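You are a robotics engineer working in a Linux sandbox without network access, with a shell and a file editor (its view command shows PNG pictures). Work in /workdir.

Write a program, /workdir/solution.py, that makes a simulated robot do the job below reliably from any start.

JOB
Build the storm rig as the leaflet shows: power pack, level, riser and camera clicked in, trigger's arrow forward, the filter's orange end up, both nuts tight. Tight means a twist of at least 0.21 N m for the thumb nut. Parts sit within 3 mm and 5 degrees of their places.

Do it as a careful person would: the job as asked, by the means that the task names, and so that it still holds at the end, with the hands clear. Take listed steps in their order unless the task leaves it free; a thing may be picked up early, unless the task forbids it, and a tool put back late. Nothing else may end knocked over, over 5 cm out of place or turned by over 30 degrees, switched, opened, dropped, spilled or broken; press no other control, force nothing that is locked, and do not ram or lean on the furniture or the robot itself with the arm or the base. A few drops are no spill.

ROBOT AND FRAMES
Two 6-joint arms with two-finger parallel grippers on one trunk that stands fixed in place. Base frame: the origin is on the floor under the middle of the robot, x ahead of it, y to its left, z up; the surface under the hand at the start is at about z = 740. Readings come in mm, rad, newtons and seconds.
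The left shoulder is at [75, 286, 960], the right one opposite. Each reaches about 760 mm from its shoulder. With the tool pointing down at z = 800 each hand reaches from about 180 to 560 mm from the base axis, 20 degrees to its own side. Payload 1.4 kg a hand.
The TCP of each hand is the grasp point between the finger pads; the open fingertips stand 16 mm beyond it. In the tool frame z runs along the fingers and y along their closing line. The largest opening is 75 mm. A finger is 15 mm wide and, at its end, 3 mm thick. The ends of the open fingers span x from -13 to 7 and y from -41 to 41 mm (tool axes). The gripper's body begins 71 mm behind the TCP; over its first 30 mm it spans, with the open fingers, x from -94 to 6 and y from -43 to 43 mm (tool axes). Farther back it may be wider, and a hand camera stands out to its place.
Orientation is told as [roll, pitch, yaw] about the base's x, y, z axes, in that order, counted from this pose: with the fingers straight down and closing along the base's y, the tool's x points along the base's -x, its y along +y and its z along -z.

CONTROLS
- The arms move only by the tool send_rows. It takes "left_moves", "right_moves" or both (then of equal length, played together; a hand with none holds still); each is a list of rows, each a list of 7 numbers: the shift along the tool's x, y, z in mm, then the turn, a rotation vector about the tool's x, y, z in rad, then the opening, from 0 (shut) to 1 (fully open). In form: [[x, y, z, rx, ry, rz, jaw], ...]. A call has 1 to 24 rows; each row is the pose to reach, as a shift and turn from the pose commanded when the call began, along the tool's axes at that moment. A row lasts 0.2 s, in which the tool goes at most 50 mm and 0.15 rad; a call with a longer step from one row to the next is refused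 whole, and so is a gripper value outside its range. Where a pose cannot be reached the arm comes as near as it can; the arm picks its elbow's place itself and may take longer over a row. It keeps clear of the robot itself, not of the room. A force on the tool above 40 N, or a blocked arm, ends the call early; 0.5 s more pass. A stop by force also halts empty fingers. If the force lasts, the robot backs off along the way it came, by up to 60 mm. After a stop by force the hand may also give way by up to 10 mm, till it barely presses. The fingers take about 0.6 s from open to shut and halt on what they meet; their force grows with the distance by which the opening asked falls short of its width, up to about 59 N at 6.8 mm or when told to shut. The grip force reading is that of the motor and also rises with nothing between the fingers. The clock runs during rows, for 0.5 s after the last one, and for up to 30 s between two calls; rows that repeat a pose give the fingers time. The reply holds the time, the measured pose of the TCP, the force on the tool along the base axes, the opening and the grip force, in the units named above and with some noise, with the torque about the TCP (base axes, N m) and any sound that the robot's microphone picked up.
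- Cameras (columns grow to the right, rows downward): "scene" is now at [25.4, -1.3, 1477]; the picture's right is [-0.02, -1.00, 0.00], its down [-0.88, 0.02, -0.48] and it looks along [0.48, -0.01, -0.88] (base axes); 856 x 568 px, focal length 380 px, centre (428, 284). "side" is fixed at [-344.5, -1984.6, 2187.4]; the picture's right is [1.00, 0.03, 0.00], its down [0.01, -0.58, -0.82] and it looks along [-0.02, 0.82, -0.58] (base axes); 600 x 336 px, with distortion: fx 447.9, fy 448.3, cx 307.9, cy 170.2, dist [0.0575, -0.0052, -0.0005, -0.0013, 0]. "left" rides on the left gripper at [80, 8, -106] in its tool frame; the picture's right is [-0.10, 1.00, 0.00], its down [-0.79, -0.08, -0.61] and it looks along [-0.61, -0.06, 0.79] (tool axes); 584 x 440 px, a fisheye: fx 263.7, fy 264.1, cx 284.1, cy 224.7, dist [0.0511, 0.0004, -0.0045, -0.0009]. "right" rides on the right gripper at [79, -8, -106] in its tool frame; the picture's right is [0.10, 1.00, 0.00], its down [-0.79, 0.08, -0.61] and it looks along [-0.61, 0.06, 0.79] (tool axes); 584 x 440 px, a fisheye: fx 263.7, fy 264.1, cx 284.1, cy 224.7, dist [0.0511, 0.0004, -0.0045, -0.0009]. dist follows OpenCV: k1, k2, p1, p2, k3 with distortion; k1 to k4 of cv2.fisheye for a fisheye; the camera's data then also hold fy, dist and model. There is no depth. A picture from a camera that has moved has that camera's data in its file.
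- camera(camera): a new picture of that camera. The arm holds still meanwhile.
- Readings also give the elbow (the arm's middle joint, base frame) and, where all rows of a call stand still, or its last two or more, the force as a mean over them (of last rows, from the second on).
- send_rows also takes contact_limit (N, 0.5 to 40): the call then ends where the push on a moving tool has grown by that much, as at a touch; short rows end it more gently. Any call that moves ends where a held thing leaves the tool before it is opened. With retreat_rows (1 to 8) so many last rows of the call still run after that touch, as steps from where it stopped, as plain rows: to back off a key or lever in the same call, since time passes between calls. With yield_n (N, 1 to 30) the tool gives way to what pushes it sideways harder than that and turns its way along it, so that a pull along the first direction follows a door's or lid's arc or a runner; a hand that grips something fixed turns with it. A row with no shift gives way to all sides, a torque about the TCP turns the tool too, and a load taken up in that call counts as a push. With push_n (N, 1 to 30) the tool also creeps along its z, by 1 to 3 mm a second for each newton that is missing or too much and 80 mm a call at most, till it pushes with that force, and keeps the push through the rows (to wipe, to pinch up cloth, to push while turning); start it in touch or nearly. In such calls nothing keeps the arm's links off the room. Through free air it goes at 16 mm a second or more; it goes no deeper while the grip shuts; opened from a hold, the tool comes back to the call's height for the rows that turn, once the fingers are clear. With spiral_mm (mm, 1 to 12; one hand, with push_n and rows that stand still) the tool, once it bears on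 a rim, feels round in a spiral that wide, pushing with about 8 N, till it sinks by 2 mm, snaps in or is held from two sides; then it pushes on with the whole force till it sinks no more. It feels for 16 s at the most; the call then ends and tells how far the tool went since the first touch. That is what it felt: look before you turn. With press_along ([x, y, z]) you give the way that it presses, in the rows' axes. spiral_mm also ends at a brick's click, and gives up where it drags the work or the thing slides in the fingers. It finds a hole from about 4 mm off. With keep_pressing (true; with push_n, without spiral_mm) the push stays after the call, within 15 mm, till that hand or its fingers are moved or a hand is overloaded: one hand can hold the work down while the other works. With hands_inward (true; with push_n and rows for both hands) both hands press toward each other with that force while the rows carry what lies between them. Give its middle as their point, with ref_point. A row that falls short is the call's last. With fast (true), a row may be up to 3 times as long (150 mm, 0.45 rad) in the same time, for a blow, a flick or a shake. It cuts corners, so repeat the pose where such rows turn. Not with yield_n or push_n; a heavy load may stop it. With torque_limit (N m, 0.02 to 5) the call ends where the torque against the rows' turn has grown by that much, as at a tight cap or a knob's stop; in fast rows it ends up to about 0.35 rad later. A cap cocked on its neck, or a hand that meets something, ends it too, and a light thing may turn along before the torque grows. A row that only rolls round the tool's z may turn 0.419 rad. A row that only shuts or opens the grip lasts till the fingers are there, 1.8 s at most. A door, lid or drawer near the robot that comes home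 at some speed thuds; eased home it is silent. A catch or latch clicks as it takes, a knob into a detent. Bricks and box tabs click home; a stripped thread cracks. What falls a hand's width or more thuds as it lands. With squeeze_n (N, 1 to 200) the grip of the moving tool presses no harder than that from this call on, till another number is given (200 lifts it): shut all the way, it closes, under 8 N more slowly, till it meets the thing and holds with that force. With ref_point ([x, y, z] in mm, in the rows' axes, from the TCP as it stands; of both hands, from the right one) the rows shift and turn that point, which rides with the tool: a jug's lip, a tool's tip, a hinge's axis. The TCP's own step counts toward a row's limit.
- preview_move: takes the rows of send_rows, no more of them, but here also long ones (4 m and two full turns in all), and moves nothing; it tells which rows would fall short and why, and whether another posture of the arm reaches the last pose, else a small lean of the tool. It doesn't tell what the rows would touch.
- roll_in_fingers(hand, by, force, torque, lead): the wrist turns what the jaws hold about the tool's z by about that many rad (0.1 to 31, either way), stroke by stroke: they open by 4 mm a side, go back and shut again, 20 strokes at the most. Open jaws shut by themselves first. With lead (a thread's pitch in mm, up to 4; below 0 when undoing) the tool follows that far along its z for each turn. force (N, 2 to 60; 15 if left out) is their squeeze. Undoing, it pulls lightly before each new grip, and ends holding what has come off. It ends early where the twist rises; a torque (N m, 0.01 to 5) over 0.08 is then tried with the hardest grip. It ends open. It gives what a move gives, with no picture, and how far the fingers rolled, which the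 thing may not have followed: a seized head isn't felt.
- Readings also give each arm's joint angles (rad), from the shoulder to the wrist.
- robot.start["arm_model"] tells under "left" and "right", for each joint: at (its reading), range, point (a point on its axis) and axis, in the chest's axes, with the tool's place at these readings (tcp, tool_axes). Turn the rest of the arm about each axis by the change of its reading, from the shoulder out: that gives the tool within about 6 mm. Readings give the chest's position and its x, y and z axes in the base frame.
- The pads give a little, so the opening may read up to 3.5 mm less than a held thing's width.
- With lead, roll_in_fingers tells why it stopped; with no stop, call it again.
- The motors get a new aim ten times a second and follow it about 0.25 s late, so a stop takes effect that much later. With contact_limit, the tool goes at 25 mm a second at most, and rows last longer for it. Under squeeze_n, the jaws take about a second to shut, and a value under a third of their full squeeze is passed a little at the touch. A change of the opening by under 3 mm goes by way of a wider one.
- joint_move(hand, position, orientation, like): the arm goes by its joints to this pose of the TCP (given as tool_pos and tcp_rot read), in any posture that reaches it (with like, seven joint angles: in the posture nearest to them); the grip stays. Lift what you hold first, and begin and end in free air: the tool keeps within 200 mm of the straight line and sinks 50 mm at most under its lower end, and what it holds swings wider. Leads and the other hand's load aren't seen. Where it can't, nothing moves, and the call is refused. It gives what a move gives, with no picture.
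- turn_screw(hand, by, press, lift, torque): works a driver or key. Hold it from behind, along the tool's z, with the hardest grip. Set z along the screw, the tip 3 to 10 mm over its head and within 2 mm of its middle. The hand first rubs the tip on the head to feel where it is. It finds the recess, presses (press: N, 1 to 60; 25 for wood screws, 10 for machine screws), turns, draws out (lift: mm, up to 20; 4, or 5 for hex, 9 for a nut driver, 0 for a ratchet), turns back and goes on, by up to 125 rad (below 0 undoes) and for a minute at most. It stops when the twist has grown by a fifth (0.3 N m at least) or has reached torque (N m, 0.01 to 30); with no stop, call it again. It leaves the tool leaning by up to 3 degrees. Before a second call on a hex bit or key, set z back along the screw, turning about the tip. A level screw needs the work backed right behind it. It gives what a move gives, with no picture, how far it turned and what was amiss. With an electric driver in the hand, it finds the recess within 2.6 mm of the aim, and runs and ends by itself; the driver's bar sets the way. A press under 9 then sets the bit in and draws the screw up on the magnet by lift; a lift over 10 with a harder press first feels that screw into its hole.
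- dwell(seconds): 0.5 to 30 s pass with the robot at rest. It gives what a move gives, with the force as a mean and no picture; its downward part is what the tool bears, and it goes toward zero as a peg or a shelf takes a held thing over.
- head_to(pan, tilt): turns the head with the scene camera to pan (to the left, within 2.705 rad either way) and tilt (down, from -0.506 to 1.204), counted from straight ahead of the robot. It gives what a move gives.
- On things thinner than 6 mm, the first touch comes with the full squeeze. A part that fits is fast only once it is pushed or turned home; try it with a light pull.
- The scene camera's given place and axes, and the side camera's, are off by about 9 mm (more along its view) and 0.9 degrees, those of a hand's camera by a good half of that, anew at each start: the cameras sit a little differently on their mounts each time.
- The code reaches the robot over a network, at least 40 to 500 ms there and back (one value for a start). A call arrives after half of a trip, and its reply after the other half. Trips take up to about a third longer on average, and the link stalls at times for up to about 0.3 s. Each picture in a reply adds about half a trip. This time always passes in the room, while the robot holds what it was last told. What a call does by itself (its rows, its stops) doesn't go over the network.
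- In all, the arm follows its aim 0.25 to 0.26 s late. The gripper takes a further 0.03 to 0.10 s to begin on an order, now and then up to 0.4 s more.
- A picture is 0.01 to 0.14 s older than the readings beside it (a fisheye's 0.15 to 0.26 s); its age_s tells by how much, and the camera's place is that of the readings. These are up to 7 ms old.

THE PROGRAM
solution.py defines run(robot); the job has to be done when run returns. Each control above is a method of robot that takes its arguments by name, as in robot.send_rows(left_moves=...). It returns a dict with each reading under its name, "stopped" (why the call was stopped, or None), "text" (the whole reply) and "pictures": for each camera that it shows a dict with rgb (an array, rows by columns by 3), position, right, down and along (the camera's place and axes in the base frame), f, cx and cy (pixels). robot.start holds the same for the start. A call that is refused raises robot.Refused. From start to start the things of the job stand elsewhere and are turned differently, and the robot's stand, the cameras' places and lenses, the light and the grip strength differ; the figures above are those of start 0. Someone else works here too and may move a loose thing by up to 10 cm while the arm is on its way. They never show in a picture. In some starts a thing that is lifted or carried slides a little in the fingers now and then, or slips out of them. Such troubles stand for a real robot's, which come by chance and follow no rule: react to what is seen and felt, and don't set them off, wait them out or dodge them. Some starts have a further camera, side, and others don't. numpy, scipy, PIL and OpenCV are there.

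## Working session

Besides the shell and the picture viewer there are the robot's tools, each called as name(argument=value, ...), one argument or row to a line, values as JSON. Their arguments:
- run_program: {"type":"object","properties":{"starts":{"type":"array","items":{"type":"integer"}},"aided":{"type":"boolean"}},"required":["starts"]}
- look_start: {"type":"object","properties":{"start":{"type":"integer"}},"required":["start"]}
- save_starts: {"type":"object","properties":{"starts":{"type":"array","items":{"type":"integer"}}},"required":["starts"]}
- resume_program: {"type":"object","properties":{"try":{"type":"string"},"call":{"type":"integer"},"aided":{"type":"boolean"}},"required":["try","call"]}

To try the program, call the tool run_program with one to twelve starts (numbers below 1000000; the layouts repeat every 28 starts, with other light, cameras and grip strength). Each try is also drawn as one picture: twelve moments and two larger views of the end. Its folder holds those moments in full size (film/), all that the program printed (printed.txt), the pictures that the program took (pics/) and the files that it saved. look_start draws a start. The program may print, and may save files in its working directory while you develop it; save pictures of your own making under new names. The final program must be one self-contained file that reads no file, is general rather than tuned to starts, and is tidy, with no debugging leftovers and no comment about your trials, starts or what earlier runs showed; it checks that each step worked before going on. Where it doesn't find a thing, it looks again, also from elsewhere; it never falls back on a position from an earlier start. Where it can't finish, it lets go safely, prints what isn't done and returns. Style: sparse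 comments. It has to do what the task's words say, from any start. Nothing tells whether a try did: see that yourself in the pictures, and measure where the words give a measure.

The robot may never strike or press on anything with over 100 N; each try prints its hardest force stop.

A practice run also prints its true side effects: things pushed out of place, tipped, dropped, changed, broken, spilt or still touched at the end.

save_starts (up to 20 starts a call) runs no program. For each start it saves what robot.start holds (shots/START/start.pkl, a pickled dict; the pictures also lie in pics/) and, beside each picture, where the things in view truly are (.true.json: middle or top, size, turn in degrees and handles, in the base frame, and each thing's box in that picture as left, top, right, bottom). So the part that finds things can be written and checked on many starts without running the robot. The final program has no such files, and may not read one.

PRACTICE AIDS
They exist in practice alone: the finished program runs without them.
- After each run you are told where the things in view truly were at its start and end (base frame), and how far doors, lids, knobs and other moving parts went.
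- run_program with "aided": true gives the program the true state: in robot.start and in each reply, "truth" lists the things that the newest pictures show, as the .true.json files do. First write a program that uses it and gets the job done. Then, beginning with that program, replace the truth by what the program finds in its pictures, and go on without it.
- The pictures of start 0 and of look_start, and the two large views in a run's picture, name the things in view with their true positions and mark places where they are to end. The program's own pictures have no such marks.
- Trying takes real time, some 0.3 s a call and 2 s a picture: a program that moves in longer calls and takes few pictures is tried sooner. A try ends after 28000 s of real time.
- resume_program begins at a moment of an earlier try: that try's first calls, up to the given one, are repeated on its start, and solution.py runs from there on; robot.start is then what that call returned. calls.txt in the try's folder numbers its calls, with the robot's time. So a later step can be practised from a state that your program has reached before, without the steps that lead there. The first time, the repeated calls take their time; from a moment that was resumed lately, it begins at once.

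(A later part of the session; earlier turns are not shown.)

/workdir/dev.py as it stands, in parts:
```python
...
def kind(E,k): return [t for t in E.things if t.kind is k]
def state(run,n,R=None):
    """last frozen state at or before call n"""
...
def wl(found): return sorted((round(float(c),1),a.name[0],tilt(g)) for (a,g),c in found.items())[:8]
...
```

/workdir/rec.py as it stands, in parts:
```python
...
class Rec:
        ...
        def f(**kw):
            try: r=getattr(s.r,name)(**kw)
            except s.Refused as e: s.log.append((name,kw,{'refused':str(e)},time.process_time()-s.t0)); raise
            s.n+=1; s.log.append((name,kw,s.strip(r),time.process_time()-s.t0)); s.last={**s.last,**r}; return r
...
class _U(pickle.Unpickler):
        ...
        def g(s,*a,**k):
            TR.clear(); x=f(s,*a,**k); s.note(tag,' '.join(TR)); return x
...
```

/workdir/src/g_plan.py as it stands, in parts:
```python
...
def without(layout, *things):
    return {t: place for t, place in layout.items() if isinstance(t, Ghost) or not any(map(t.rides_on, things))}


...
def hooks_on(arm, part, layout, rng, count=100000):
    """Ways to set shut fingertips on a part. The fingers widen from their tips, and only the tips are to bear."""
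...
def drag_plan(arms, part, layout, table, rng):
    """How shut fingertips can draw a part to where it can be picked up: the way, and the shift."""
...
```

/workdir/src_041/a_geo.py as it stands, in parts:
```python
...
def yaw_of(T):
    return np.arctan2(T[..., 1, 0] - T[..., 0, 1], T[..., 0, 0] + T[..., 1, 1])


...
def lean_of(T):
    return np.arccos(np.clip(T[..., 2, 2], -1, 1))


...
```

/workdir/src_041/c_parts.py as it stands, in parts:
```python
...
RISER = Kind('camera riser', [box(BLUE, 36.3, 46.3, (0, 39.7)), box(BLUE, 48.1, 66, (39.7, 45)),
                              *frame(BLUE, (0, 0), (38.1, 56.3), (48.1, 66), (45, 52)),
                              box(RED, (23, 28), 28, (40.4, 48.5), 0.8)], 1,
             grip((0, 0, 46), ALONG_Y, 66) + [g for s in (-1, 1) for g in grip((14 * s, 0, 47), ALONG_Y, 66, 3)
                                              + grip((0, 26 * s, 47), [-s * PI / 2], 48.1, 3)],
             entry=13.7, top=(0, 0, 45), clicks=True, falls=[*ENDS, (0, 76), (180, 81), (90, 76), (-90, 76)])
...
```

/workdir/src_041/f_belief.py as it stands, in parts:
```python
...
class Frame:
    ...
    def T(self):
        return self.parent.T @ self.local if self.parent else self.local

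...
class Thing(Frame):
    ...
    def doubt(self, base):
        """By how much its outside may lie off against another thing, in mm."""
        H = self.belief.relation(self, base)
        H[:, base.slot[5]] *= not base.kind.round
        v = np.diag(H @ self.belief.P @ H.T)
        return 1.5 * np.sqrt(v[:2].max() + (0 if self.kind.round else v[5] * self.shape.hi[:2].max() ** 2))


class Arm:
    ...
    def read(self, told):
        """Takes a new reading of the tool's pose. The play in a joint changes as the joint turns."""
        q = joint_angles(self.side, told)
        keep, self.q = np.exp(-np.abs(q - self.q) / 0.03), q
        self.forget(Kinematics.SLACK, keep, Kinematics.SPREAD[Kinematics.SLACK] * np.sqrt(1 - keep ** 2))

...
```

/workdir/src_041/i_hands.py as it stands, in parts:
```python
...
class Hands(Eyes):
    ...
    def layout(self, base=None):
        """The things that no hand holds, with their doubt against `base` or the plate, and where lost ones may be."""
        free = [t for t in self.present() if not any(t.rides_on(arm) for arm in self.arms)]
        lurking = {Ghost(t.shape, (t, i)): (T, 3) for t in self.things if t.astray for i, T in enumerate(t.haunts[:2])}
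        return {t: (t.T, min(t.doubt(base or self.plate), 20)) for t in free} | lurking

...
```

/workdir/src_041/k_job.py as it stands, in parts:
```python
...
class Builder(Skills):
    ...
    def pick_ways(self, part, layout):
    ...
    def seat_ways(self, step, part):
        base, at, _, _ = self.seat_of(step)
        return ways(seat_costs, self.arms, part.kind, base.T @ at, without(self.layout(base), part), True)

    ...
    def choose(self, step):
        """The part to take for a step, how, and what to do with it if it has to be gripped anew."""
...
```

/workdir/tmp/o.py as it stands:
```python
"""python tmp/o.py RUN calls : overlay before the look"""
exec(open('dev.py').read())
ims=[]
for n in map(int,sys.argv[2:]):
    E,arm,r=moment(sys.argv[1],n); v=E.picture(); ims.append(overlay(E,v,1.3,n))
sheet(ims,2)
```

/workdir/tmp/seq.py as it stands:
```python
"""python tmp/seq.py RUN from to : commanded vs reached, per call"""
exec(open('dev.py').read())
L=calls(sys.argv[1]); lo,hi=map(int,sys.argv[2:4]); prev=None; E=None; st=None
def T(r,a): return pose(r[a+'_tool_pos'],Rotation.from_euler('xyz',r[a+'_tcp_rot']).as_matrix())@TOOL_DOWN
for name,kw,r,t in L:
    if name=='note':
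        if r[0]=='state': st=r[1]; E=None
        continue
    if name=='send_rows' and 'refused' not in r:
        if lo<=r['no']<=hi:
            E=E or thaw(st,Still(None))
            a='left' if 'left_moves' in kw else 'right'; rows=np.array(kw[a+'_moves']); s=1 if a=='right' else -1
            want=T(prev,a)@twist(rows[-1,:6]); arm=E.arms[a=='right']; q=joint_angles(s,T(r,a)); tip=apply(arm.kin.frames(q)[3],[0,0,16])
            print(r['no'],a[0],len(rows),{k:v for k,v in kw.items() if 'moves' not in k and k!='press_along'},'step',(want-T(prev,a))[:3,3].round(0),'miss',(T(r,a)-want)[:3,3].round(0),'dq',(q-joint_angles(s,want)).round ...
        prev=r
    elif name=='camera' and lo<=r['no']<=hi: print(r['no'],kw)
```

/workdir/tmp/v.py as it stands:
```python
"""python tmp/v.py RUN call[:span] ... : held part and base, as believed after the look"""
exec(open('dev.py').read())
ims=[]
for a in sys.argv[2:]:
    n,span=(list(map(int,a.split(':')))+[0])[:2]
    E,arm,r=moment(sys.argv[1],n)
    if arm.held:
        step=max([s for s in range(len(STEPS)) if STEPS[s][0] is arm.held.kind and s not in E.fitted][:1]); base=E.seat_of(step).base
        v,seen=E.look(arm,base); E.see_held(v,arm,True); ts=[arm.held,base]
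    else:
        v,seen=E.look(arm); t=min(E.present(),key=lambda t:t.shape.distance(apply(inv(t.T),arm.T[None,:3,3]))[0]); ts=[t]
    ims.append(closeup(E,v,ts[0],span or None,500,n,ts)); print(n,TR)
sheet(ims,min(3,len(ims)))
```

```bash
cd /workdir && python tmp/seq.py 041_start194 248 268 | cut -c1-230; python tmp/v.py 041_start194 256 264 268
```

```text
248 r 1 {} step [0. 0. 0.] miss [0. 0. 0.] dq [-0. -0.  0. -0. -0.  0.] q [ 0.21  0.9   1.19  0.8   1.07 -1.14] tip [ 534. -142.  800.] F [-2.3, -0.9, -0.6] 
249 r 7 {} step [ -4. -28.  47.] miss [ 1. -0. -3.] dq [ 0.    0.01 -0.01  0.01  0.    0.  ] q [ 0.16  0.83  1.13  0.96  1.07 -1.19] tip [ 530. -169.  845.] F [-0.3, 0.0, -1.1] 
250 {'camera': 'right'}
251 r 13 {} step [  58. -204.   28.] miss [-1.  1. -0.] dq [ 0.    0.   -0.    0.01 -0.01 -0.  ] q [-0.16  0.6   1.6   0.12  1.43 -0.35] tip [ 599. -374.  867.] F [-0.2, 0.0, -1.0] 
252 r 13 {} step [  63. -115.  -55.] miss [-0. -3.  3.] dq [-0. -0.  0. -0. -0.  0.] q [-0.31  0.93  1.49 -0.43  1.61  0.08] tip [ 668. -495.  813.] F [-2.7, 1.8, 1.6] 
253 {'camera': 'right'}
254 r 4 {} step [ 4.  2. -7.] miss [-0.  1.  2.] dq [ 0.   -0.01  0.01 -0.02  0.   -0.  ] q [-0.3   0.95  1.47 -0.44  1.62  0.08] tip [ 671. -491.  807.] F [-2.8, 0.1, 1.7] 
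255 r 5 {} step [ 20.  -9. -12.] miss [ 1. -0.  2.] dq [-0.   -0.    0.   -0.01  0.    0.  ] q [-0.31  1.05  1.31 -0.38  1.61  0.08] tip [ 692. -500.  797.] F [-3.4, 1.8, 0.2] 
256 {'camera': 'right'}
257 r 8 {'contact_limit': 14} step [ 20.  -8. -14.] miss [-0.  2. -0.] dq [ 0. -0.  0. -0.  0.  0.] q [-0.31  1.17  1.12 -0.3   1.61  0.08] tip [ 712. -505.  782.] F [-4.2, 1.3, 0.9] 
258 r 3 {'contact_limit': 14} step [ 1. -2.  1.] miss [-0. -0. -0.] dq [-0.    0.   -0.01  0.01  0.    0.  ] q [-0.31  1.17  1.11 -0.29  1.61  0.08] tip [ 713. -508.  783.] F [-3.2, 1.2, 1.4] 
259 r 1 {} step [0. 0. 0.] miss [ 0.  0. -0.] dq [-0.    0.    0.   -0.   -0.01 -0.  ] q [-0.31  1.17  1.11 -0.29  1.61  0.08] tip [ 713. -507.  783.] F [-4.0, 1.6, 1.7] 
260 r 5 {} step [-0.  0. 21.] miss [-2.  0. -6.] dq [ 0.    0.01 -0.01  0.01  0.   -0.  ] q [-0.31  1.13  1.11 -0.23  1.61  0.08] tip [ 711. -507.  798.] F [1.1, 0.9, -1.7] d pose is now the measured one
261 r 5 {} step [-25.  10.  14.] miss [-1.  1. -3.] dq [ 0.    0.   -0.    0.01 -0.   -0.  ] q [-0.3   1.    1.32 -0.3   1.61  0.08] tip [ 685. -496.  810.] F [4.0, -1.2, -0.5] 
262 r 12 {} step [-329. -137.  110.] miss [-2.  0. -2.] dq [-0.   -0.01  0.02 -0.02 -0.    0.  ] q [-0.84  0.26  1.79  0.42  1.6   0.05] tip [ 348. -630.  919.] F [-1.5, 0.3, -0.9] 
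263 r 12 {} step [-280.  103.   64.] miss [-0. -1.  2.] dq [-0.    0.   -0.01  0.01 -0.   -0.  ] q [-1.5  -0.1   1.79  1.31  1.57 -0.  ] tip [  68. -519.  990.] F [1.1, -0.3, 0.8] 
264 {'camera': 'scene'}
265 {'camera': 'scene'}
266 r 12 {} step [329. -40.  -4.] miss [-1.  2. -0.] dq [ 0.   -0.01  0.02 -0.01  0.    0.01] q [-0.72  0.46  1.17  1.13  1.35 -0.4 ] tip [ 392. -562.  983.] F [0.9, -0.5, 0.5] 
267 r 12 {} step [ 198.  126. -137.] miss [1. 2. 2.] dq [ 0.    0.   -0.02  0.02 -0.   -0.01] q [-0.31  0.91  1.01  0.72  1.26 -0.54] tip [ 591. -435.  847.] F [-0.3, -0.6, 1.1] 
268 {'camera': 'right'}
256 ['hold0.87/5', 'rise0.93/1']Traceback (most recent call last):
  File "/workdir/tmp/v.py", line 7, in <module>
    if arm.held:
       ^^^^^^^^
AttributeError: 'NoneType' object has no attribute 'held'
```

```bash
cd /workdir && python tmp/o.py 041_start194 256 268; cat src/j_skills.py
```

```text
# ---------------------------------------------------------------- handling parts

Seat = namedtuple('Seat', 'base at entry drop')
GRIP_SPREAD = np.array([1.0, 0.3, 1.0, 0.01, 0.015, 0.01])
CREEP_SPREAD = np.array([0.3, 0.05, 0.3, 0.002, 0.005, 0.002])
SLIDE_SPREAD = np.array([3, 0.3, 3, 0.01, 0.08, 0.02])
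SEAT_SPREAD = np.array([0.4, 0.4, 0.4, 0.006, 0.006, 0.012])
PITCH, THREAD, TIGHT = 1.25, 7.0, 0.29


def short_of(seat, part):
    return (inv(seat.base.T @ seat.at) @ part.T)[:3, 3] @ unit(seat.entry)


def aside_of(seat, part):
    return norm(np.cross((inv(seat.base.T @ seat.at) @ part.T)[:3, 3], unit(seat.entry)))


def mouth_of(seat, part):
    """How far short of its seat a part has surely entered. The roof may hang halfway, on one stud."""
    return 5.0 if part.kind is ROOF else 0.9 * norm(seat.entry) - 3


def lies_in(seat, part):
    return (short_of(seat, part) < mouth_of(seat, part) and aside_of(seat, part) < 4
            and gap(seat.base.T @ seat.at @ part.kind.twins, part.T)[1].min() < 0.2)


class Skills(Hands):
    def see_held(self, view, arm, slid):
        """Follows the part in the hand; with `slid` it is also looked for farther down and turned in the fingers."""
        part = arm.held
        self.belief.loosen(arm.grasp.slot, CREEP_SPREAD)
        if slid:
            match, (M, spread) = self.match(view, part), self.expected(view, part)
            downs = unit(np.array([EZ, -EZ @ arm.T[:3, :3] * (1, 0, 1)]))
            moves = np.vstack([*(pose(length * downs) for length in (0, 4, 8, 12, 16)),
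                               pose(8 * EZ) @ spin(1, np.array([-0.24, -0.12, 0.12, 0.24])) @ pose(-8 * EZ)])[1:]
            merits = [self.fit(match, inv(view.camera.T) @ arm.T @ move @ inv(arm.T) @ part.T, BETWEEN_VIEWS / 2).merit
                      for move in moves]
            if max(merits) > max(merits[0], self.fit(match, M, spread).merit - 0.1) + 0.18:
                arm.grasp.local = moves[np.argmax(merits)] @ arm.grasp.local
                self.belief.loosen(arm.grasp.slot, SLIDE_SPREAD)
                self.note('slid', untwist(moves[np.argmax(merits)]), np.round(merits, 2).tolist())
        if self.track(view, part, least=0.3) is False and slid:
            self.belief.loosen(arm.grasp.slot, SLIDE_SPREAD)
            self.track(view, part)

    def watch(self, arm, base=None, slid=False):
        """Looks at the part in the hand and at what it is to meet. A pinched filter shows only edge-on."""
        before = base and base.T
        view, _ = self.look(arm, *filter(None, [base]))
        if not (arm.held.kind in FILTERS and arm.grip.width < 5):
            self.see_held(view, arm, slid)
        if base and (base not in self.present() or norm(base.T[:3, 3] - before[:3, 3]) > 15):
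            raise Setback(f'the {base.kind.name} does not stand as expected')

    def witness(self, arm, base):
        """The other hand's camera checks how the part is held: from the side, or the roof and the rig from above."""
        other, point, wide = self.other(arm), self.middle(arm.held), arm.held.kind is ROOF
        point, span = (point - 70 * EZ, (270, 400)) if wide else (point, (170, 280))
        options = self.viewpoints(other, point, *span, self.obstacles(other), 500)
        sights = unit(apply(other.kin.frames(options)[3], other.camera.local[:3, 3]) - point)
        merits = np.abs(sights @ arm.T[:3, 1]) - 6 * wide * np.abs(sights[:, 2] - 0.7)
        for q in options[np.argsort(-merits)[:3]]:
            try:
                self.travel(other, q)
            except NoWay:
                continue
            view = self.look(other, base)[0]
            self.see_fingers(view, arm)
            before = arm.grasp.local  # dev
            self.belief.loosen(arm.grasp.slot, SLIDE_SPREAD)
            self.see_held(view, arm, True)
            self.note('witness', untwist(inv(before) @ arm.grasp.local) * np.r_[1, 1, 1, 57, 57, 57])
            return self.park(other)

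    def tool_for(self, arm, T):
        """The tool's pose that brings the held part to T."""
        return T @ inv(arm.held.T) @ arm.T

    def best_twin(self, costs, arm, grip, kind, T, layout):
        for margin in (1, 0):
            found = costs(arm, grip, kind, T, layout, margin)
            if np.isfinite(found.min()):
                return kind.twins[found.argmin()]
        raise Setback(f'there is no room for the hand at the {kind.name}')

    def actual_grip(self, arm):
        return replace(arm.grip, T=inv(arm.held.T) @ arm.T)

    def held_twin(self, costs, arm, T, base=None):
        return self.best_twin(costs, arm, self.actual_grip(arm), arm.held.kind, T, self.layout(base))

    def close_in(self, arm, thing, hold):
        """Brings the open fingers round a thing. `hold` is the tool's pose in the thing's frame."""
        def check():
            seen = self.look(arm, thing)[1][thing]
            if thing.kind.round:
                thing.local = thing.local @ spin(2, yaw_of(inv(thing.T) @ before))
            unseen = seen is False and not (self.other(arm).held or thing.shows_poorly())
            if unseen or max(gap(before, thing.T) / np.array([18, 0.25])) > 1:
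                raise Setback(f'the {thing.kind.name} does not stand as expected')
            q = arm.kin.joints(backed(thing.T @ hold, np.array([0, 15, 30])))
            if clearance(arm, q, arm.jaw, without(self.obstacles(arm, thing), thing))[0].min() < -5:
                raise Setback(f'something stands in the way to the {thing.kind.name}')
        before = thing.T
        self.go(arm, backed(thing.T @ hold, BACK_OFF))
        check()
        self.reach(arm, backed(thing.T @ hold, BACK_OFF - 5), 8)
        self.reach(arm, backed(thing.T @ hold, 26), 3, 10)
        check()
        if gap(arm.T, backed(thing.T @ hold, 26))[0] > 4:
            self.reach(arm, backed(thing.T @ hold, 26), 3, 10)
        if arm.grip.width == FULL_OPENING:
            return self.straddle(arm, thing, thing.T @ hold)
        if self.straight(arm, thing.T @ hold, 6, contact_limit=14):
            self.straight(arm, backed(arm.T, 5), 6)
        self.reach(arm, thing.T @ hold, 1.3, 6, contact_limit=14)

    def straddle(self, arm, part, T, roll=0.08):
        """One fingertip pushes a flat filter along; the other is then rolled down past its far edge."""
        def rolled(angles):
            return tip @ twist(np.multiply.outer(angles, np.r_[0, 0, 0, np.cross(EY, down)])) @ inv(tip)
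        tip, down = pose((0, FULL_OPENING / 2, FINGER[0, 0])), -EZ @ T[:3, :3]
        self.reach(arm, raised(T @ pose(5 * EY) @ rolled(roll), 3), 1.2, 4)
        self.straight(arm, raised(arm.T, -10), 2, contact_limit=3)
        self.press(arm, -EZ, 2, 4)
        self.note('tip down', apply(arm.T, [[0, 37.5, 16], [0, -37.5, 16]]))
        along = -T[:3, 1] @ arm.T[:3, :3]
        self.play(arm, line(np.eye(4), pose(20 * along), 12), push_n=2, press_along=down.tolist())
        self.note('pushed', apply(arm.T, [[0, 37.5, 16], [0, -37.5, 16]]))
        share = np.linspace(0.1, 1, 10)
        self.play(arm, pose(np.outer(share, 3 * along)) @ rolled(-roll * share), push_n=10, press_along=down.tolist())
        self.note('rolled', apply(arm.T, [[0, 37.5, 16], [0, -37.5, 16]]))
        part.local = pose(T[:3, 1] * ((arm.T - T)[:3, 3] @ T[:3, 1])) @ part.local

    def toward(self, arm, T):
        """Goes straight toward T, as far as the arm reaches."""
        path = line(arm.T, T, int(gap(arm.T, T)[0]))
        path = path[np.cumprod(joint_room(arm.kin.joints(path)) > 0) > 0]
        if len(path):
            self.straight(arm, path[-1], 14)

    def back_off(self, arm, distance=BACK_OFF):
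        self.toward(arm, backed(arm.T, distance))

    def let_go(self, arm, play=4.0, distance=BACK_OFF):
        arm.held = None
        self.set_jaw(arm, open_for(arm.grip, play))
        arm.bear(0)
        self.back_off(arm, distance)

    def take_hold(self, part, way, hold=None):
        arm, grip, kind = way.arm, way.grip, part.kind
        if hold is None:
            layout = without(self.layout(part), part)
            hold = self.best_twin(pick_costs, arm, grip.closing(), kind, part.T, layout) @ grip.T
        arm.jaw, arm.grip, closing = open_for(grip), grip, replace(grip, T=hold).closing().T
        self.close_in(arm, part, closing)
        offset = untwist(inv(arm.T) @ part.T @ closing) * (1, 0, 1, 0, 1, 0)
        self.set_jaw(arm, 0)
        if not arm.holds():
            self.let_go(arm, 9)
            raise Setback(f'the fingers did not get hold of the {kind.name}')
        arm.held, arm.aim, arm.failures = part, arm.told(arm.q), 0
        arm.sure = grip.fine and isinstance(part.parent, (Thing, type(None))) and not part.fallen
        arm.grasp.reset(arm, twist(offset), GRIP_SPREAD * (1 if arm.sure else (2, 2, 2, 4, 3, 4)))
        part.reset(arm.grasp, inv(grip.T), np.zeros(6))
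        arm.bear(kind.mass)

    def pick(self, part, way):
        kind, seated = part.kind, part.rides_on(self.plate)
        self.take_hold(part, way)
        part.haunts, sunk = [part.T], max(TABLE - apply(part.T, part.shape.skin)[:, 2].min(), 0)
        lift = part.T[:3, :3] @ seat_offsets(kind)[2] if seated else lift_offsets(kind)[-1] + sunk * EZ
        self.reach(way.arm, pose(lift) @ way.arm.T, 4, 8)
        if kind in RACKED:
            self.toward(way.arm, raised(way.arm.T, 18))

    def put_down(self, arm, spot):
        part = arm.held
        spot = spot @ self.held_twin(pick_costs, arm, spot)
        self.go(arm, self.tool_for(arm, raised(spot, 22)))
        self.watch(arm, slid=True)
        layout = self.layout(part)
        things, table, _ = clearance(arm, arm.kin.joints(self.tool_for(arm, spot))[None], arm.opening, layout)
        if flat_distances(layout, apply(spot, part.shape.skin)).min() < -2 or things[0] < -6 or table[0] < -4:
            raise Setback(f'there is no room to set the {part.kind.name} down')
        self.reach(arm, self.tool_for(arm, raised(spot, 5)), 2, 8, contact_limit=16)
        if self.straight(arm, self.tool_for(arm, raised(spot, -5)), 3, contact_limit=5) and (part.T - spot)[2, 3] > 3:
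            self.press(arm, -EZ, 4)
        part.fallen = lean_of(spot) > 0.05
        if part.fallen:
            part.reset(None, spot, ADRIFT)
        else:
            part.reset(None, levelled(part.T), on_table(3, 0.04))
        part.setbacks.clear()
        self.let_go(arm, 8)
        if self.look(arm, part)[1][part] is False:
            part.lose(fallen=True)
            raise Setback(f'the {part.kind.name} did not stay as it was set down')

    def pass_on(self, plan):
        """One hand takes a part over from the other."""
        giver = plan.give.arm
        self.go(giver, self.tool_for(giver, plan.T))
        self.watch(giver, slid=True)
        self.take_hold(giver.held, plan.take, plan.hold)
        self.let_go(giver, 9)

    def slide_plate(self, way, goal):
        """The plate is too heavy to carry: the hand takes half of its weight and slides it. The arm is springy."""
        arm, plate = way.arm, self.plate
        self.take_hold(plate, way)
        try:
            stopped = self.straight(arm, raised(arm.T, 8), 6)
            for _ in range(36):
                here, strain = levelled(plate.T), inv(arm.aim) @ arm.told(arm.q)
                steps = max(gap(here, goal) / np.array([18, 0.09]))
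                if stopped or steps < 0.25 or norm(strain[:3, 3]) > 85:
                    break
                stopped = self.straight(arm, slide(here, goal, int(steps) + 2)[1] @ inv(here) @ arm.T, 10)
            self.note('strain', untwist(strain) * np.r_[1, 1, 1, 57, 57, 57], _)
            if not stopped:
                self.play(arm, line(np.eye(4), inv(arm.aim) @ arm.told(arm.q), 12))
        finally:
            plate.reset(None, levelled(plate.T), on_table(5, 0.05))
            plate.known, plate.fallen = True, False
            self.let_go(arm, 8)
        self.look(arm, plate)

    def drag(self, part, way, shift):
        """Draws a part over the table with shut fingertips."""
        def hook():
            unseen = self.look(arm, part)[1][part] is False and not part.shows_poorly()
            moved = self.middle(part) - apply(before, part.shape.middle)
            if unseen or norm(moved) > 18:
                raise Setback(f'the {part.kind.name} does not stand as expected')
            return pose(moved) @ before @ way.grip.T

        def draw(shift):
            start = arm.T
            for share in np.linspace(0, 1, int(norm(shift) / 25) + 2)[1:]:
                self.straight(arm, pose(share * shift + (arm.T - start)[2, 3] * EZ) @ start, 6, push_n=8,
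                              press_along=(-EZ @ arm.T[:3, :3]).tolist())
            spread = adjoint(inv(pose(R=part.T[:3, :3]))) * on_table(10, 0.2)
            part.reset(None, pose((arm.T - start)[:3, 3] * (1, 1, 0)) @ part.T, spread)
        arm, before = way.arm, part.T
        arm.jaw = 0
        self.go(arm, raised(part.T @ way.grip.T, 30))
        for height in (16, 7):
            self.reach(arm, raised(hook(), height), 2, 6)
        self.straight(arm, raised(arm.T, -14), 3, contact_limit=4)
        self.press(arm, -EZ, 8)
        # A weight follows only by its hole, and the fingertips skid off that as they press.
        skid = (arm.T - hook())[:3, 3] * (1, 1, 0) if shows_hole(part) else 0 * EZ
        self.note('skid', skid)
        if norm(skid) > 2.5:
            draw(-(norm(skid) + 14) * unit(skid))
        draw(shift)
        self.reach(arm, raised(arm.T, 25), 5, 10)
        if not self.look(arm, part)[1][part]:
            raise Setback(f'the {part.kind.name} has not moved as expected')

    # -- fitting

    def press(self, arm, direction, force, rows=6, **options):
        along = direction @ arm.T[:3, :3]
        return self.play(arm, [np.eye(4)] * rows, push_n=force, press_along=along.tolist(), **options)

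    def slide_in(self, arm, seat):
        """Leads the held part sideways into its seat, rocking it. Force would wedge it or tip the rig."""
        inward = -seat.base.T[:3, :3] @ unit(seat.entry)
        along, across, up = np.array([inward, np.cross(inward, EZ), EZ]) @ arm.T[:3, :3]
        share, lead, stalls = np.linspace(0.1, 1, 10)[:, None], 0.0, 0
        wave = np.sin(2 * PI * share)
        while stalls < 3 and (short := short_of(seat, arm.held)) > -0.5:
            step = min(short + 7, 11) - lead
            feel = 1.2 * stalls * (wave * across + np.sin(4 * PI * share) * up)
            self.play(arm, twist(np.c_[share * step * along + feel, 0.045 * (short < 15) * wave * across]))
            gone = short - short_of(seat, arm.held)
            lead, stalls = lead + step - gone, stalls + (gone < 1.5)
            self.note('led', short - gone, lead)
        self.play(arm, line(np.eye(4), pose(-0.7 * lead * along), 4))

    def press_home(self, arm, part, clicks):
        """Presses on a part's top with shut fingertips; it then lies flat in its seat."""
        def over(height):
            return backed(pose(apply(part.T, part.kind.top) + height * EZ, turn), FINGER[0, 0])
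        turn = arm.T[:3, :3]
        self.set_jaw(arm, 0)
        self.reach(arm, over(20), 3, 12)
        self.look(arm, part)
        self.reach(arm, over(8), 1.5, 8)
        self.straight(arm, over(-4), 3, contact_limit=5)
        for force in (12, 18, 24) if clicks else (8,):
            if not self.clicked():
                self.press(arm, -EZ, force, 8)
        self.reach(arm, over(30), 6, 10)

    def stir(self, arm, seat):
        """Circles the held roof on its studs. The posts lean along for some millimetres before anything slides."""
        share = np.linspace(0, 1, ROWS + 1)[1:, None]
        loop = np.minimum(1, 8 * np.minimum(share, 1 - share)) * np.c_[np.sin(10 * share), np.cos(10 * share)]
        for radius in (5, 8, 11, 14):
            if short_of(seat, arm.held) < mouth_of(seat, arm.held):
                return
            axes = seat.base.T[:3, :3].T @ arm.told(arm.q)[:3, :3]
            centre = -0.7 * (inv(seat.base.T @ seat.at) @ arm.held.T)[:2, 3] * np.minimum(1, 8 * share)
            self.play(arm, pose((centre + radius * loop) @ axes[:2]), push_n=3, press_along=(-axes[2]).tolist())
            self.note('wiggle', (inv(seat.base.T @ seat.at) @ arm.held.T)[:3, 3], radius)

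    def lower_in(self, arm, seat, T):
        """Lowers the held part into its seat, feeling for it if need be. Gives how far short it first touched."""
        down, part = -seat.base.T[:3, 2], arm.held
        self.straight(arm, T, 3, contact_limit=6)
        touch = short_of(seat, part)
        self.note('lowered', (inv(seat.base.T @ seat.at) @ part.T)[:3, 3])
        if part.kind is ROOF:
            self.stir(arm, seat)
        elif touch > max(mouth_of(seat, part), seat.drop + 3):
            self.press(arm, down, 10 if part.kind.clicks else 8, spiral_mm=3)
            self.note('spiral', (inv(seat.base.T @ seat.at) @ part.T)[:3, 3])
        if not (seat.drop or self.clicked() or short_of(seat, part) > mouth_of(seat, part)):
            self.press(arm, down, 12 if part.kind.clicks else 6, 8)
        return touch

    def engage(self, arm, seat, twin, aside, unsure):
        """One try at working the held part into its seat, aimed `aside` of the middle."""
        kind, (base, at, entry, drop) = arm.held.kind, seat
        depth, out = norm(entry), unit(entry)

        def tool(distance, up=0.0):
            return self.tool_for(arm, base.T @ at @ pose(distance * out + up * EZ + aside) @ twin)
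        self.go(arm, tool(depth + HOVER, 10))
        self.catch = None
        self.watch(arm, base, slid=True)
        if unsure:
            self.witness(arm, base)
        # That a long part has slid hardly shows.
        spare = 3.5 * (kind in RACKED)
        for height, within, speed in ((6, 1.5, 8), (3, 0.9, 4)):
            self.reach(arm, tool(depth + height + spare), within, speed, contact_limit=16)
            if arm.borne and out[2]:
                return arm.regard_slid(short_of(seat, arm.held) - depth)
            self.watch(arm, base)
        self.note('aimed', (inv(base.T @ at) @ arm.held.T)[:3, 3])
        self.reach(arm, tool(depth + 2.5 + spare), 0.9, 4)
        touch = self.lower_in(arm, seat, tool(drop - 2)) if out[2] else self.slide_in(arm, seat)
        self.watch(arm, base)
        self.note('seen', (inv(base.T @ at) @ arm.held.T)[:3, 3])
        if short_of(seat, arm.held) > depth + 1 and out[2]:
            arm.regard_slid(touch - depth)

    def insert(self, arm, seat):
        """Brings the held part into a seat, which lies at `at` in the frame of `base`, and leaves it there."""
        part, (base, at, entry, drop) = arm.held, seat
        twin, out = self.held_twin(seat_costs, arm, base.T @ at, base), unit(entry)
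        part.haunts[1:] = [base.T @ at @ pose(share * entry) @ twin for share in (0, 0.5, 1)]
        for attempt in range(4):
            doubts = attempt + arm.failures + (part.kind in RACKED) * (2 - arm.sure) + 2 * (part.kind is ROOF)
            self.engage(arm, seat, twin, np.cross(out, self.rng.normal(size=3)) * 0.5 * (attempt > 1), doubts > 1)
            short, enough = short_of(seat, part), max(drop + 4, mouth_of(seat, part) * (attempt > 0))
            if self.clicked() or short < enough and aside_of(seat, part) < 8:
                self.set_seated(part, seat)
                self.let_go(arm, distance=NUT_BACK_OFF if part.kind is NUT else BACK_OFF)
                return self.finish(arm, part, seat, short > drop + 3)
            self.reach(arm, pose((norm(entry) + HOVER - short) * base.T[:3, :3] @ out) @ arm.T, 4, 8)
        raise Setback(f'the {part.kind.name} did not go home')

    def set_seated(self, part, seat):
        out, short = unit(seat.entry), short_of(seat, part) * (part.kind is NUT)
        twin = min(part.kind.twins, key=lambda twin: gap(seat.base.T @ seat.at @ twin, part.T)[1])
        part.reset(seat.base, seat.at @ pose(short * out) @ twin, SEAT_SPREAD + 1.5 * np.r_[out, 0, 0, 0])
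        part.fallen = False

    def favoured(self, view, part):
        return bool(self.match(view, part).favour(inv(view.camera.T) @ part.T) > -0.3)

    def confirm(self, arm, part, seen):
        """Looks from other sides for a part that hasn't shown in its seat. A filter shows best from the front."""
        eyes, face, verdicts = [arm.camera.T[:3, 3]], -self.plate.T[:3, 1] * (part.kind in FILTERS), [seen]
        for _ in range(3):
            view = self.visit(self.arms, self.middle(part), (170, 260), eyes, face)
            if view:
                eyes.append(view.camera.T[:3, 3])
                verdicts.append(self.track(view, part) and self.favoured(view, part))
                self.note('confirm', verdicts[-1], self.match(view, part).favour(inv(view.camera.T) @ part.T))
                if verdicts[-1]:
                    return
        if False in verdicts:
            part.lose(fallen=True)
            raise Setback(f'the {part.kind.name} is not in its seat')

    def finish(self, arm, part, seat, doubtful):
        """Checks a part that has been left in its seat, and presses it home if need be."""
        kind, seen = part.kind, self.look(arm, part)[1][part]
        self.note('left', (inv(seat.base.T @ seat.at) @ part.T)[:3, 3], self.catch, seen)
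        high = not self.clicked() if kind.clicks else doubtful or seen is False or short_of(seat, part) > 2
        if high and kind.top and seat.entry[2]:
            with contextlib.suppress(Setback):
                self.press_home(arm, part, kind.clicks)
            seen = self.look(arm, part)[1][part]
            self.note('pressed home', (inv(seat.base.T @ seat.at) @ part.T)[:3, 3], self.catch, seen)
        if kind.clicks and self.clicked():
            return
        if not seen:
            self.confirm(arm, part, seen)
        if kind.clicks or kind is not NUT and short_of(seat, part) > (1.8 if kind is TRIGGER else 3):
            if kind is ROOF:
                part.question()
            raise Setback(f'the {kind.name} is not home')

    # -- screwing

    def twist_on(self, arm, rows):
        return float(np.dot(self.play(arm, rows)[arm.name + '_ft_torque'], -arm.T[:3, 2]))

    def stroke_range(self, arm, nut, seat, grip):
        """The longest run of turns about a nut, clockwise, that the hand has room for."""
        yaws = np.arange(0, -4 * PI, -0.035)
        tools = pose(apply(seat.base.T @ seat.at, THREAD * EZ)) @ spin(2, yaws) @ grip.T
        free = set(roomy(arm, tools, open_for(grip, 5), without(self.layout(nut), nut))[0])
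        runs = [list(run) for fits, run in itertools.groupby(range(len(yaws)), free.__contains__) if fits]
        return yaws[max(runs, key=len, default=[])]

    def snug(self, arm, tools, friction):
        """Turns on in small steps while the twist grows. True once the nut is tight."""
        twists = []
        for before, T in itertools.pairwise(arm.told(arm.kin.joints(tools))):
            twists.append(self.twist_on(arm, [inv(before) @ T] * 2) - friction)
            if len(twists) > 2 and np.mean(twists[-3:]) > TIGHT:
                self.note('snug', np.round(twists, 2).tolist())
                return True
            if len(twists) > 11 and np.mean(twists[-3:]) < 0.06:
                break
        self.note('not snug', np.round(twists, 2).tolist())
        return False

    def screw(self, nut, seat):
        """Runs a nut down its stud stroke by stroke, and tightens it."""
        def tools(turns):
            return pose(nut.T[:3, 3]) @ spin(2, turns) @ grip.T

        def place():
            return np.abs(wrap(yaws - yaw_of(arm.T @ inv(grip.T)))).argmin()
        grip, frictions = usable_grips(NUT)[0], []
        ranges = {arm: self.stroke_range(arm, nut, seat, grip) for arm in self.arms}
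        arm, yaws = max(ranges.items(), key=lambda item: len(item[1]))
        if len(yaws) < 25:
            raise Setback('there is no room to turn the nut')
        arm.grip, arm.jaw = grip, open_for(grip, 5)
        above = raised(tools(yaws), NUT_BACK_OFF - 8)
        self.go(arm, above[np.minimum(joint_room(arm.kin.joints(above)), 0.15).argmax()])
        self.look(arm, nut)
        self.reach(arm, tools(yaws[place()]), 2, 6, contact_limit=10)
        for _ in range(int(3 * THREAD / PITCH * 2 * PI / np.ptp(yaws))):
            self.follow(arm, arm.kin.joints(tools(yaws[place()::-1])))
            self.look(arm, nut)
            self.reach(arm, tools(yaws[0]), 1.2, 6)
            self.set_jaw(arm, 0)
            if not arm.holds():
                self.let_go(arm, 5, NUT_BACK_OFF)
                self.confirm(arm, nut, None)
                raise Setback('the fingers did not get hold of the nut')
            helix = raised(tools(yaws), (yaws - yaws[0]) * PITCH / (2 * PI) - 0.5)
            tight = False
            if self.follow(arm, arm.kin.joints(helix), torque_limit=0.12):
                tight = self.snug(arm, helix[place():], np.median(frictions or 0.08))
            else:
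                frictions.append(self.twist_on(arm, [np.eye(4)]))
            nut.local = raised(nut.local, (yaws[place()] - yaws[0]) * PITCH / (2 * PI))
            self.belief.loosen(nut.slot, [0.3, 0.3, 0.4, 0, 0, 0])
            self.note('stroke', np.ptp(yaws), (inv(seat.at) @ nut.local)[:3, 3], np.round(frictions[-1:], 2).tolist())
            self.set_jaw(arm, open_for(grip, 5))
            if tight:
                self.back_off(arm, NUT_BACK_OFF)
                self.look(arm, nut)
                if (inv(seat.at) @ nut.local)[2, 3] > 3:
                    raise Setback('the nut binds before it bears on the roof')
                return
        raise Setback('the nut does not get tight')
```

```bash
cd /workdir && python show.py 041_start194 3 250 262 | cut -c1-260; cat dev.py; ls runs/041_start194 | head -20
```

```text
== 041_start194
250 look plat0.61/1 came0.70/2 roof0.75/0 nut0.93/2
250 step 4 camera riser right 62.0 11.6 True
251 r 13  [606.6 -380. 890.8] F [-0. 0. -1.] w 74.9 
252 r 13  [669.7 -498. 837.9] F [-3. 2. 2.] w 74.9 
253 look hold0.42/4 rise0.90/3
254 r 4  [673.5 -494.8 832.6] F [-3. 0. 2.] w 74.9 
255 r 5  [694.4 -503.9 822.3] F [-3. 2. 0.] w 74.9 
256 look hold0.87/5 rise0.93/1
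257 r 8 {'contact_limit': 14} [714.7 -510.3 807.9] F [-4. 1. 1.] w 74.9 
258 r 3 {'contact_limit': 14} [715.1 -512.5 808.4] F [-3. 1. 1.] w 74.9 
259 r 1  [715.2 -512.2 808.3] F [-4. 2. 2.] w 65.7 
260 r 5  [713.6 -511.8 823.7] F [1. 1. -2.] w 0.0 stopped in row 5 (right hand): the held thing left the tool
260 trace 
260 PRINT Setback: the camera riser slipped out of the fingers.
261 r 5  [688.1 -500.7 835.1] F [4. -1. -0.] w 74.2 
262 r 12  [357.2 -637.4 942.7] F [-2. 0. -1.] w 74.2 
import os
os.environ['OMP_NUM_THREADS']=os.environ['OPENBLAS_NUM_THREADS']='1'
import sys,glob,pickle,json,time
from PIL import Image
for _f in sorted(glob.glob('/workdir/src/*.py')): exec(compile(open(_f).read(),_f,'exec'))
cv2.setNumThreads(1)
np.set_printoptions(precision=2,suppress=True,linewidth=200)
def logs(pat):
    out=[]
    for f in sorted(glob.glob(f'/workdir/runs/{pat}/log.pkl')):
        for tag,c,r in pickle.load(open(f,'rb')): out.append((f.split('/')[-2],tag,c,r))
    return out
def sheet(ims,cols,name='/workdir/tmp/m.png'):
    ims=list(ims); h=max(i.shape[0] for i in ims); w=max(i.shape[1] for i in ims)
    ims=[np.pad(i,((0,h-i.shape[0]),(0,w-i.shape[1]),(0,0))) for i in ims]
    while len(ims)%cols: ims.append(np.zeros_like(ims[0]))
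    Image.fromarray(np.vstack([np.hstack(ims[i:i+cols]) for i in range(0,len(ims),cols)])).save(name)
PAL=[(255,0,255),(0,255,255),(0,255,0),(255,0,0)]
def zoom(view,c,span,n=500,draw=(),gamma=.7,label=None):
    """virtual camera on point c (camera frame); draw = list of uv arrays"""
    a=unit(c); D=np.linalg.norm(c); u=unit(-EX+a[0]*a) if view.fisheye is not None else unit(EX-a[0]*a); v=np.cross(a,u); s=(np.arange(n)-n/2)*span/n
    uv=view.project(c+s[None,:,None]*u+s[:,None,None]*v).astype(np.float32)
    im=cv2.remap(view.raw,uv,None,cv2.INTER_CUBIC); im=(255*np.clip(im/255,0,1)**gamma).astype(np.uint8)
    for k,pts in enumerate(draw):
        if not len(pts): continue
        d=view.rays(pts); d=d*(D/(d@a))[:,None]; xy=np.c_[d@u,d@v]*n/span+n/2
        for x,y in xy:
            if 0<=x<n and 0<=y<n: cv2.circle(im,(int(x*16),int(y*16)),14,PAL[k%4],-1,cv2.LINE_AA,4)
    if label is not None: cv2.putText(im,str(label),(3,16),0,.55,(255,0,0),2)
    return im
def overlay(E,view,k=1.,label=None,crop=None):
    im=cv2.resize(np.clip(view.rgb*170,0,255).astype(np.uint8),None,fx=k,fy=k,interpolation=cv2.INTER_CUBIC)
    for t in E.present():
        m=Match(view,[(t.shape,np.eye(4))],E.scene(view,[t])); M=inv(view.camera.T)@t.T
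        e=m.edges(M,m.nearby(M),int(np.clip(m.size(M)*2.5*k,15,250)))
        for x,y in (e.uv+.5)*k-.5: cv2.circle(im,(int(x*16),int(y*16)),9,PAL[0],-1,cv2.LINE_AA,4)
    if crop: im=np.ascontiguousarray(im[int(crop[1]*k):int(crop[3]*k),int(crop[0]*k):int(crop[2]*k)])
    if label is not None: cv2.putText(im,str(label),(3,16),0,.55,(255,0,0),2)
    return im
def truth_of(s):
    T={}
    for f in sorted(glob.glob(f'/workdir/shots/{s%28}/pics/*.true.json')):
        for t in json.load(open(f))['things']: T[(t['name'],tuple(t['centre']))]=t
    return list(T.values())
def errors(E,truth):
    out={}
    for i,t in enumerate(E.things):
        ts=[u for u in truth if u['name']==t.kind.name]
        if t not in E.present(): out[t]=None; continue
        if not ts: continue
        c=apply(t.T,t.shape.middle); u=min(ts,key=lambda u:norm(np.array(u['centre'])-c))
        out[t]=np.r_[c-u['centre'],0 if t.kind.round else np.degrees(wrap(yaw_of(t.T)-np.radians(u['yaw']),t.kind.period))]
    return out
def short(t): return t.kind.name.split()[-1][:4]
class Still:
    def __init__(s,start): s.start=start
def calls(run):
    d=glob.glob(f'/workdir/runs/{run}')[-1]; L=pickle.load(open(d+'/calls.pkl','rb')); n=L[0][2].get('offset',0)
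    F={c:sorted(glob.glob(f'{d}/pics/*_{c}.png'),key=lambda f:int(f.split('/')[-1].split('_')[0])) for c in ('left','right','scene','side')}
    for name,kw,r,t in L:
        if name=='note': continue
        r['no']=n
        for c,p in r.get('pictures',{}).items(): p['file']=F[c].pop(0) if F.get(c) else None
        n+=1
    return L
def pic(p): return {**p,'rgb':np.array(Image.open(p['file']).convert('RGB'))}
exec(open('/workdir/rec.py').read()); np.set_printoptions(precision=2)
def start_of(L): return {**L[0][2],'pictures':{k:pic(p) for k,p in L[0][2]['pictures'].items()}}
def shots_of(E,L):
    for name,kw,r,t in L[1:]:
        if name=='note' or 'refused' in r: continue
        if 'left_tool_pos' in r: E.take(r)
        for c,p in r['pictures'].items():
            yield {a.name:a for a in E.arms}.get(c),pic(p),r
RUNS14=[f'014_start{s}' for s in (30,31,32,34,35,36,45,47,50,52,54,55)]
def moment(run,n):
    """state just before picture call n, the view, and the arm"""
    L=calls(run); k=-1; state=None
    for name,kw,r,t in L:
        if name=='note':
            if r[0]=='state': state=r[1]
        elif 'refused' not in r and r['no']==n:
            E=thaw(state,Still(None)); c=kw['camera']; arm={a.name:a for a in E.arms}.get(c); p=pic(r['pictures'][c])
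            E.picture=lambda a=None:E.view(p,arm); return E,arm,r
def closeup(E,v,t,span=None,n=400,label=None,things=None):
    M=inv(v.camera.T)@t.T; d=[]
    for u in things or [t]:
        m=Match(v,[(u.shape,np.eye(4))],E.scene(v,[u])); N=inv(v.camera.T)@u.T; d.append(m.edges(N,m.nearby(N),300).uv)
    return zoom(v,apply(M,t.shape.middle),span or 2.6*t.shape.reach,n,d,label=label)
def kind(E,k): return [t for t in E.things if t.kind is k]
def state(run,n,R=None):
    """last frozen state at or before call n"""
    L=calls(run); st=None
    for name,kw,r,t in L:
        if name=='note':
            if r[0]=='state': st=r[1]
            if r[0]=='mark': st=r[3]
        elif 'refused' not in r and r['no']>n: break
    E=thaw(st,R or Still(None)); return E
def tilt(g): return round(float(np.degrees(lean_of(g.T@TOOL_DOWN))))
def wl(found): return sorted((round(float(c),1),a.name[0],tilt(g)) for (a,g),c in found.items())[:8]
Thing.astray=False; Thing.front=0.0
calls.pkl
calls.txt
film
film.png
pics
printed.txt
solution.py
```

```bash
cd /workdir && cat > tmp/q.py <<'EOF'
exec(open('dev.py').read())
for n in (250,270,275):
    E=state('041_start194',n)
    p=kind(E,RISER)[0]
    print(n,p.known,p.fallen,p.T[:3,3],np.degrees(yaw_of(p.T)),np.degrees(lean_of(p.T)),E.doubt(p) if hasattr(E,'doubt') else None, p.setbacks.total(), E.table)
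    lay=without(E.layout(p),p)
    print({t.kind.name:(T[:2,3].round().tolist(),round(d,1)) for t,(T,d) in lay.items() if t.parent is None})
    t=time.time(); f=E.pick_ways(p,lay); print(len(f),wl(f),time.time()-t)
    print([(round(c,1),round(g.width,1)) for (a,g),c in sorted(f.items(),key=lambda i:i[1])][:10])
    s=E.seat_ways(4,p); print('seat',wl(s))
    t=time.time(); print(E.choose(4)[:1],time.time()-t)
    t=time.time(); w,sh=drag_plan(E.arms,p,lay,E.table,E.rng); print('drag',w and w.cost,sh,time.time()-t, [len(hooks_on(a,p,lay,E.rng)) for a in E.arms])
EOF
python tmp/q.py; grep -n "RISER" src/c_parts.py src/f_belief.py src/h_eyes.py src/i_hands.py| cut -c1-200
```

```text
250 True False [ 718.85 -510.04  739.85] -23.028699605985867 0.07062360153424678 None 0 [[ 272. -736.]
 [ 960.  448.]]
{'ground plate': ([368.0, -143.0], np.float64(3.5)), 'rain roof': ([422.0, 220.0], np.float64(6.9)), 'leaflet': ([724.0, -220.0], np.float64(5.0)), 'thumb nut': ([371.0, -641.0], np.float64(3.3)), 'lightning trigger': ([359.0, -443.0], np.float64(3.0)), 'filter stand': ([517.0, -527.0], np.float64(1.9)), 'silver camera': ([557.0, -184.0], np.float64(6.6)), 'post stand': ([585.0, 239.0], np.float64(6.6)), 'filter holder': ([575.0, -642.0], np.float64(2.0))}
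37 [(5.5, 'r', 60), (5.6, 'r', 54), (5.6, 'r', 59), (5.6, 'r', 60), (5.6, 'r', 62), (5.7, 'r', 56), (5.7, 'r', 60), (5.8, 'r', 54)] 1.9149169921875
[(np.float64(5.5), 66), (np.float64(5.6), 66), (np.float64(5.6), 66), (np.float64(5.6), 66), (np.float64(5.6), 66), (np.float64(5.7), 66), (np.float64(5.7), 66), (np.float64(5.8), 66), (np.float64(5.8), 66), (np.float64(5.8), 66)]
seat [(0.9, 'r', 0), (0.9, 'r', 10), (1.0, 'r', 20), (1.2, 'l', 30), (1.2, 'r', 12), (1.2, 'r', 30), (1.3, 'r', 12), (1.4, 'r', 38)]
(Way(cost=np.float64(11.262977081199022), arm=<__main__.Arm object at 0x7f5b7462f610>, grip=Grip(T=array([[ -0.53,  -0.  ,   0.85, -20.07],
       [ -0.  ,   1.  ,   0.  ,  -0.  ],
       [ -0.85,  -0.  ,  -0.53,  50.67],
       [  0.  ,   0.  ,   0.  ,   1.  ]]), width=66, fine=False, cost=np.float64(4.62260655195424), skew=(np.float64(-0.037380255540165774), 0, np.float64(0.06525964957726088)))),) 0.5966763496398926
drag 0.9085642506473306 [-49.5    7.06   0.  ] 1.0071783065795898 [0, 617]
270 True False [ 718.38 -492.42  740.  ] -20.10208042822105 0.0 None 2 [[ 272. -736.]
 [ 960.  448.]]
{'ground plate': ([368.0, -143.0], 20), 'rain roof': ([422.0, 220.0], 20), 'leaflet': ([724.0, -220.0], 20), 'thumb nut': ([371.0, -641.0], 20), 'lightning trigger': ([359.0, -443.0], 20), 'filter stand': ([517.0, -527.0], 20), 'silver camera': ([558.0, -184.0], 20), 'post stand': ([585.0, 239.0], 20), 'filter holder': ([574.0, -642.0], 20)}
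0 [] 0.3034660816192627
[]
seat [(0.9, 'r', 0), (0.9, 'r', 10), (1.0, 'r', 20), (1.2, 'l', 30), (1.2, 'r', 12), (1.2, 'r', 30), (1.3, 'r', 12), (1.4, 'r', 38)]
[None] 0.30470991134643555
drag None None 3.8537118434906006 [0, 248]
275 True False [ 718.38 -492.42  740.  ] -20.10208042822105 0.0 None 2 [[ 272. -736.]
 [ 960.  448.]]
{'ground plate': ([368.0, -143.0], 20), 'rain roof': ([422.0, 220.0], 20), 'leaflet': ([724.0, -220.0], 20), 'thumb nut': ([371.0, -641.0], 20), 'lightning trigger': ([359.0, -443.0], 20), 'filter stand': ([517.0, -527.0], 20), 'silver camera': ([558.0, -184.0], 20), 'post stand': ([585.0, 239.0], 20), 'filter holder': ([574.0, -642.0], 20)}
0 [] 0.20061063766479492
[]
seat [(0.9, 'r', 0), (0.9, 'r', 10), (1.0, 'r', 20), (1.2, 'l', 30), (1.2, 'r', 12), (1.2, 'r', 30), (1.3, 'r', 12), (1.4, 'r', 38)]
[None] 0.2425520420074463
drag None None 3.417349100112915 [0, 249]
src/c_parts.py:111:RISER = Kind('camera riser', [box(BLUE, 36.3, 46.3, (0, 39.7)), box(BLUE, 48.1, 66, (39.7, 45)),
src/c_parts.py:163:         (RISER, None, (0, -8, 9)), (CAMERA, 4, (0, -17.2, 45)), (TRIGGER, 5, (0, 34, 92)),
src/h_eyes.py:6:        RISER: (BLUE, [35], 50), NUT: (RED, [10], 28), LEVEL: (LIME, [18], 18), TRIGGER: (ORANGE, [20], 36),
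```

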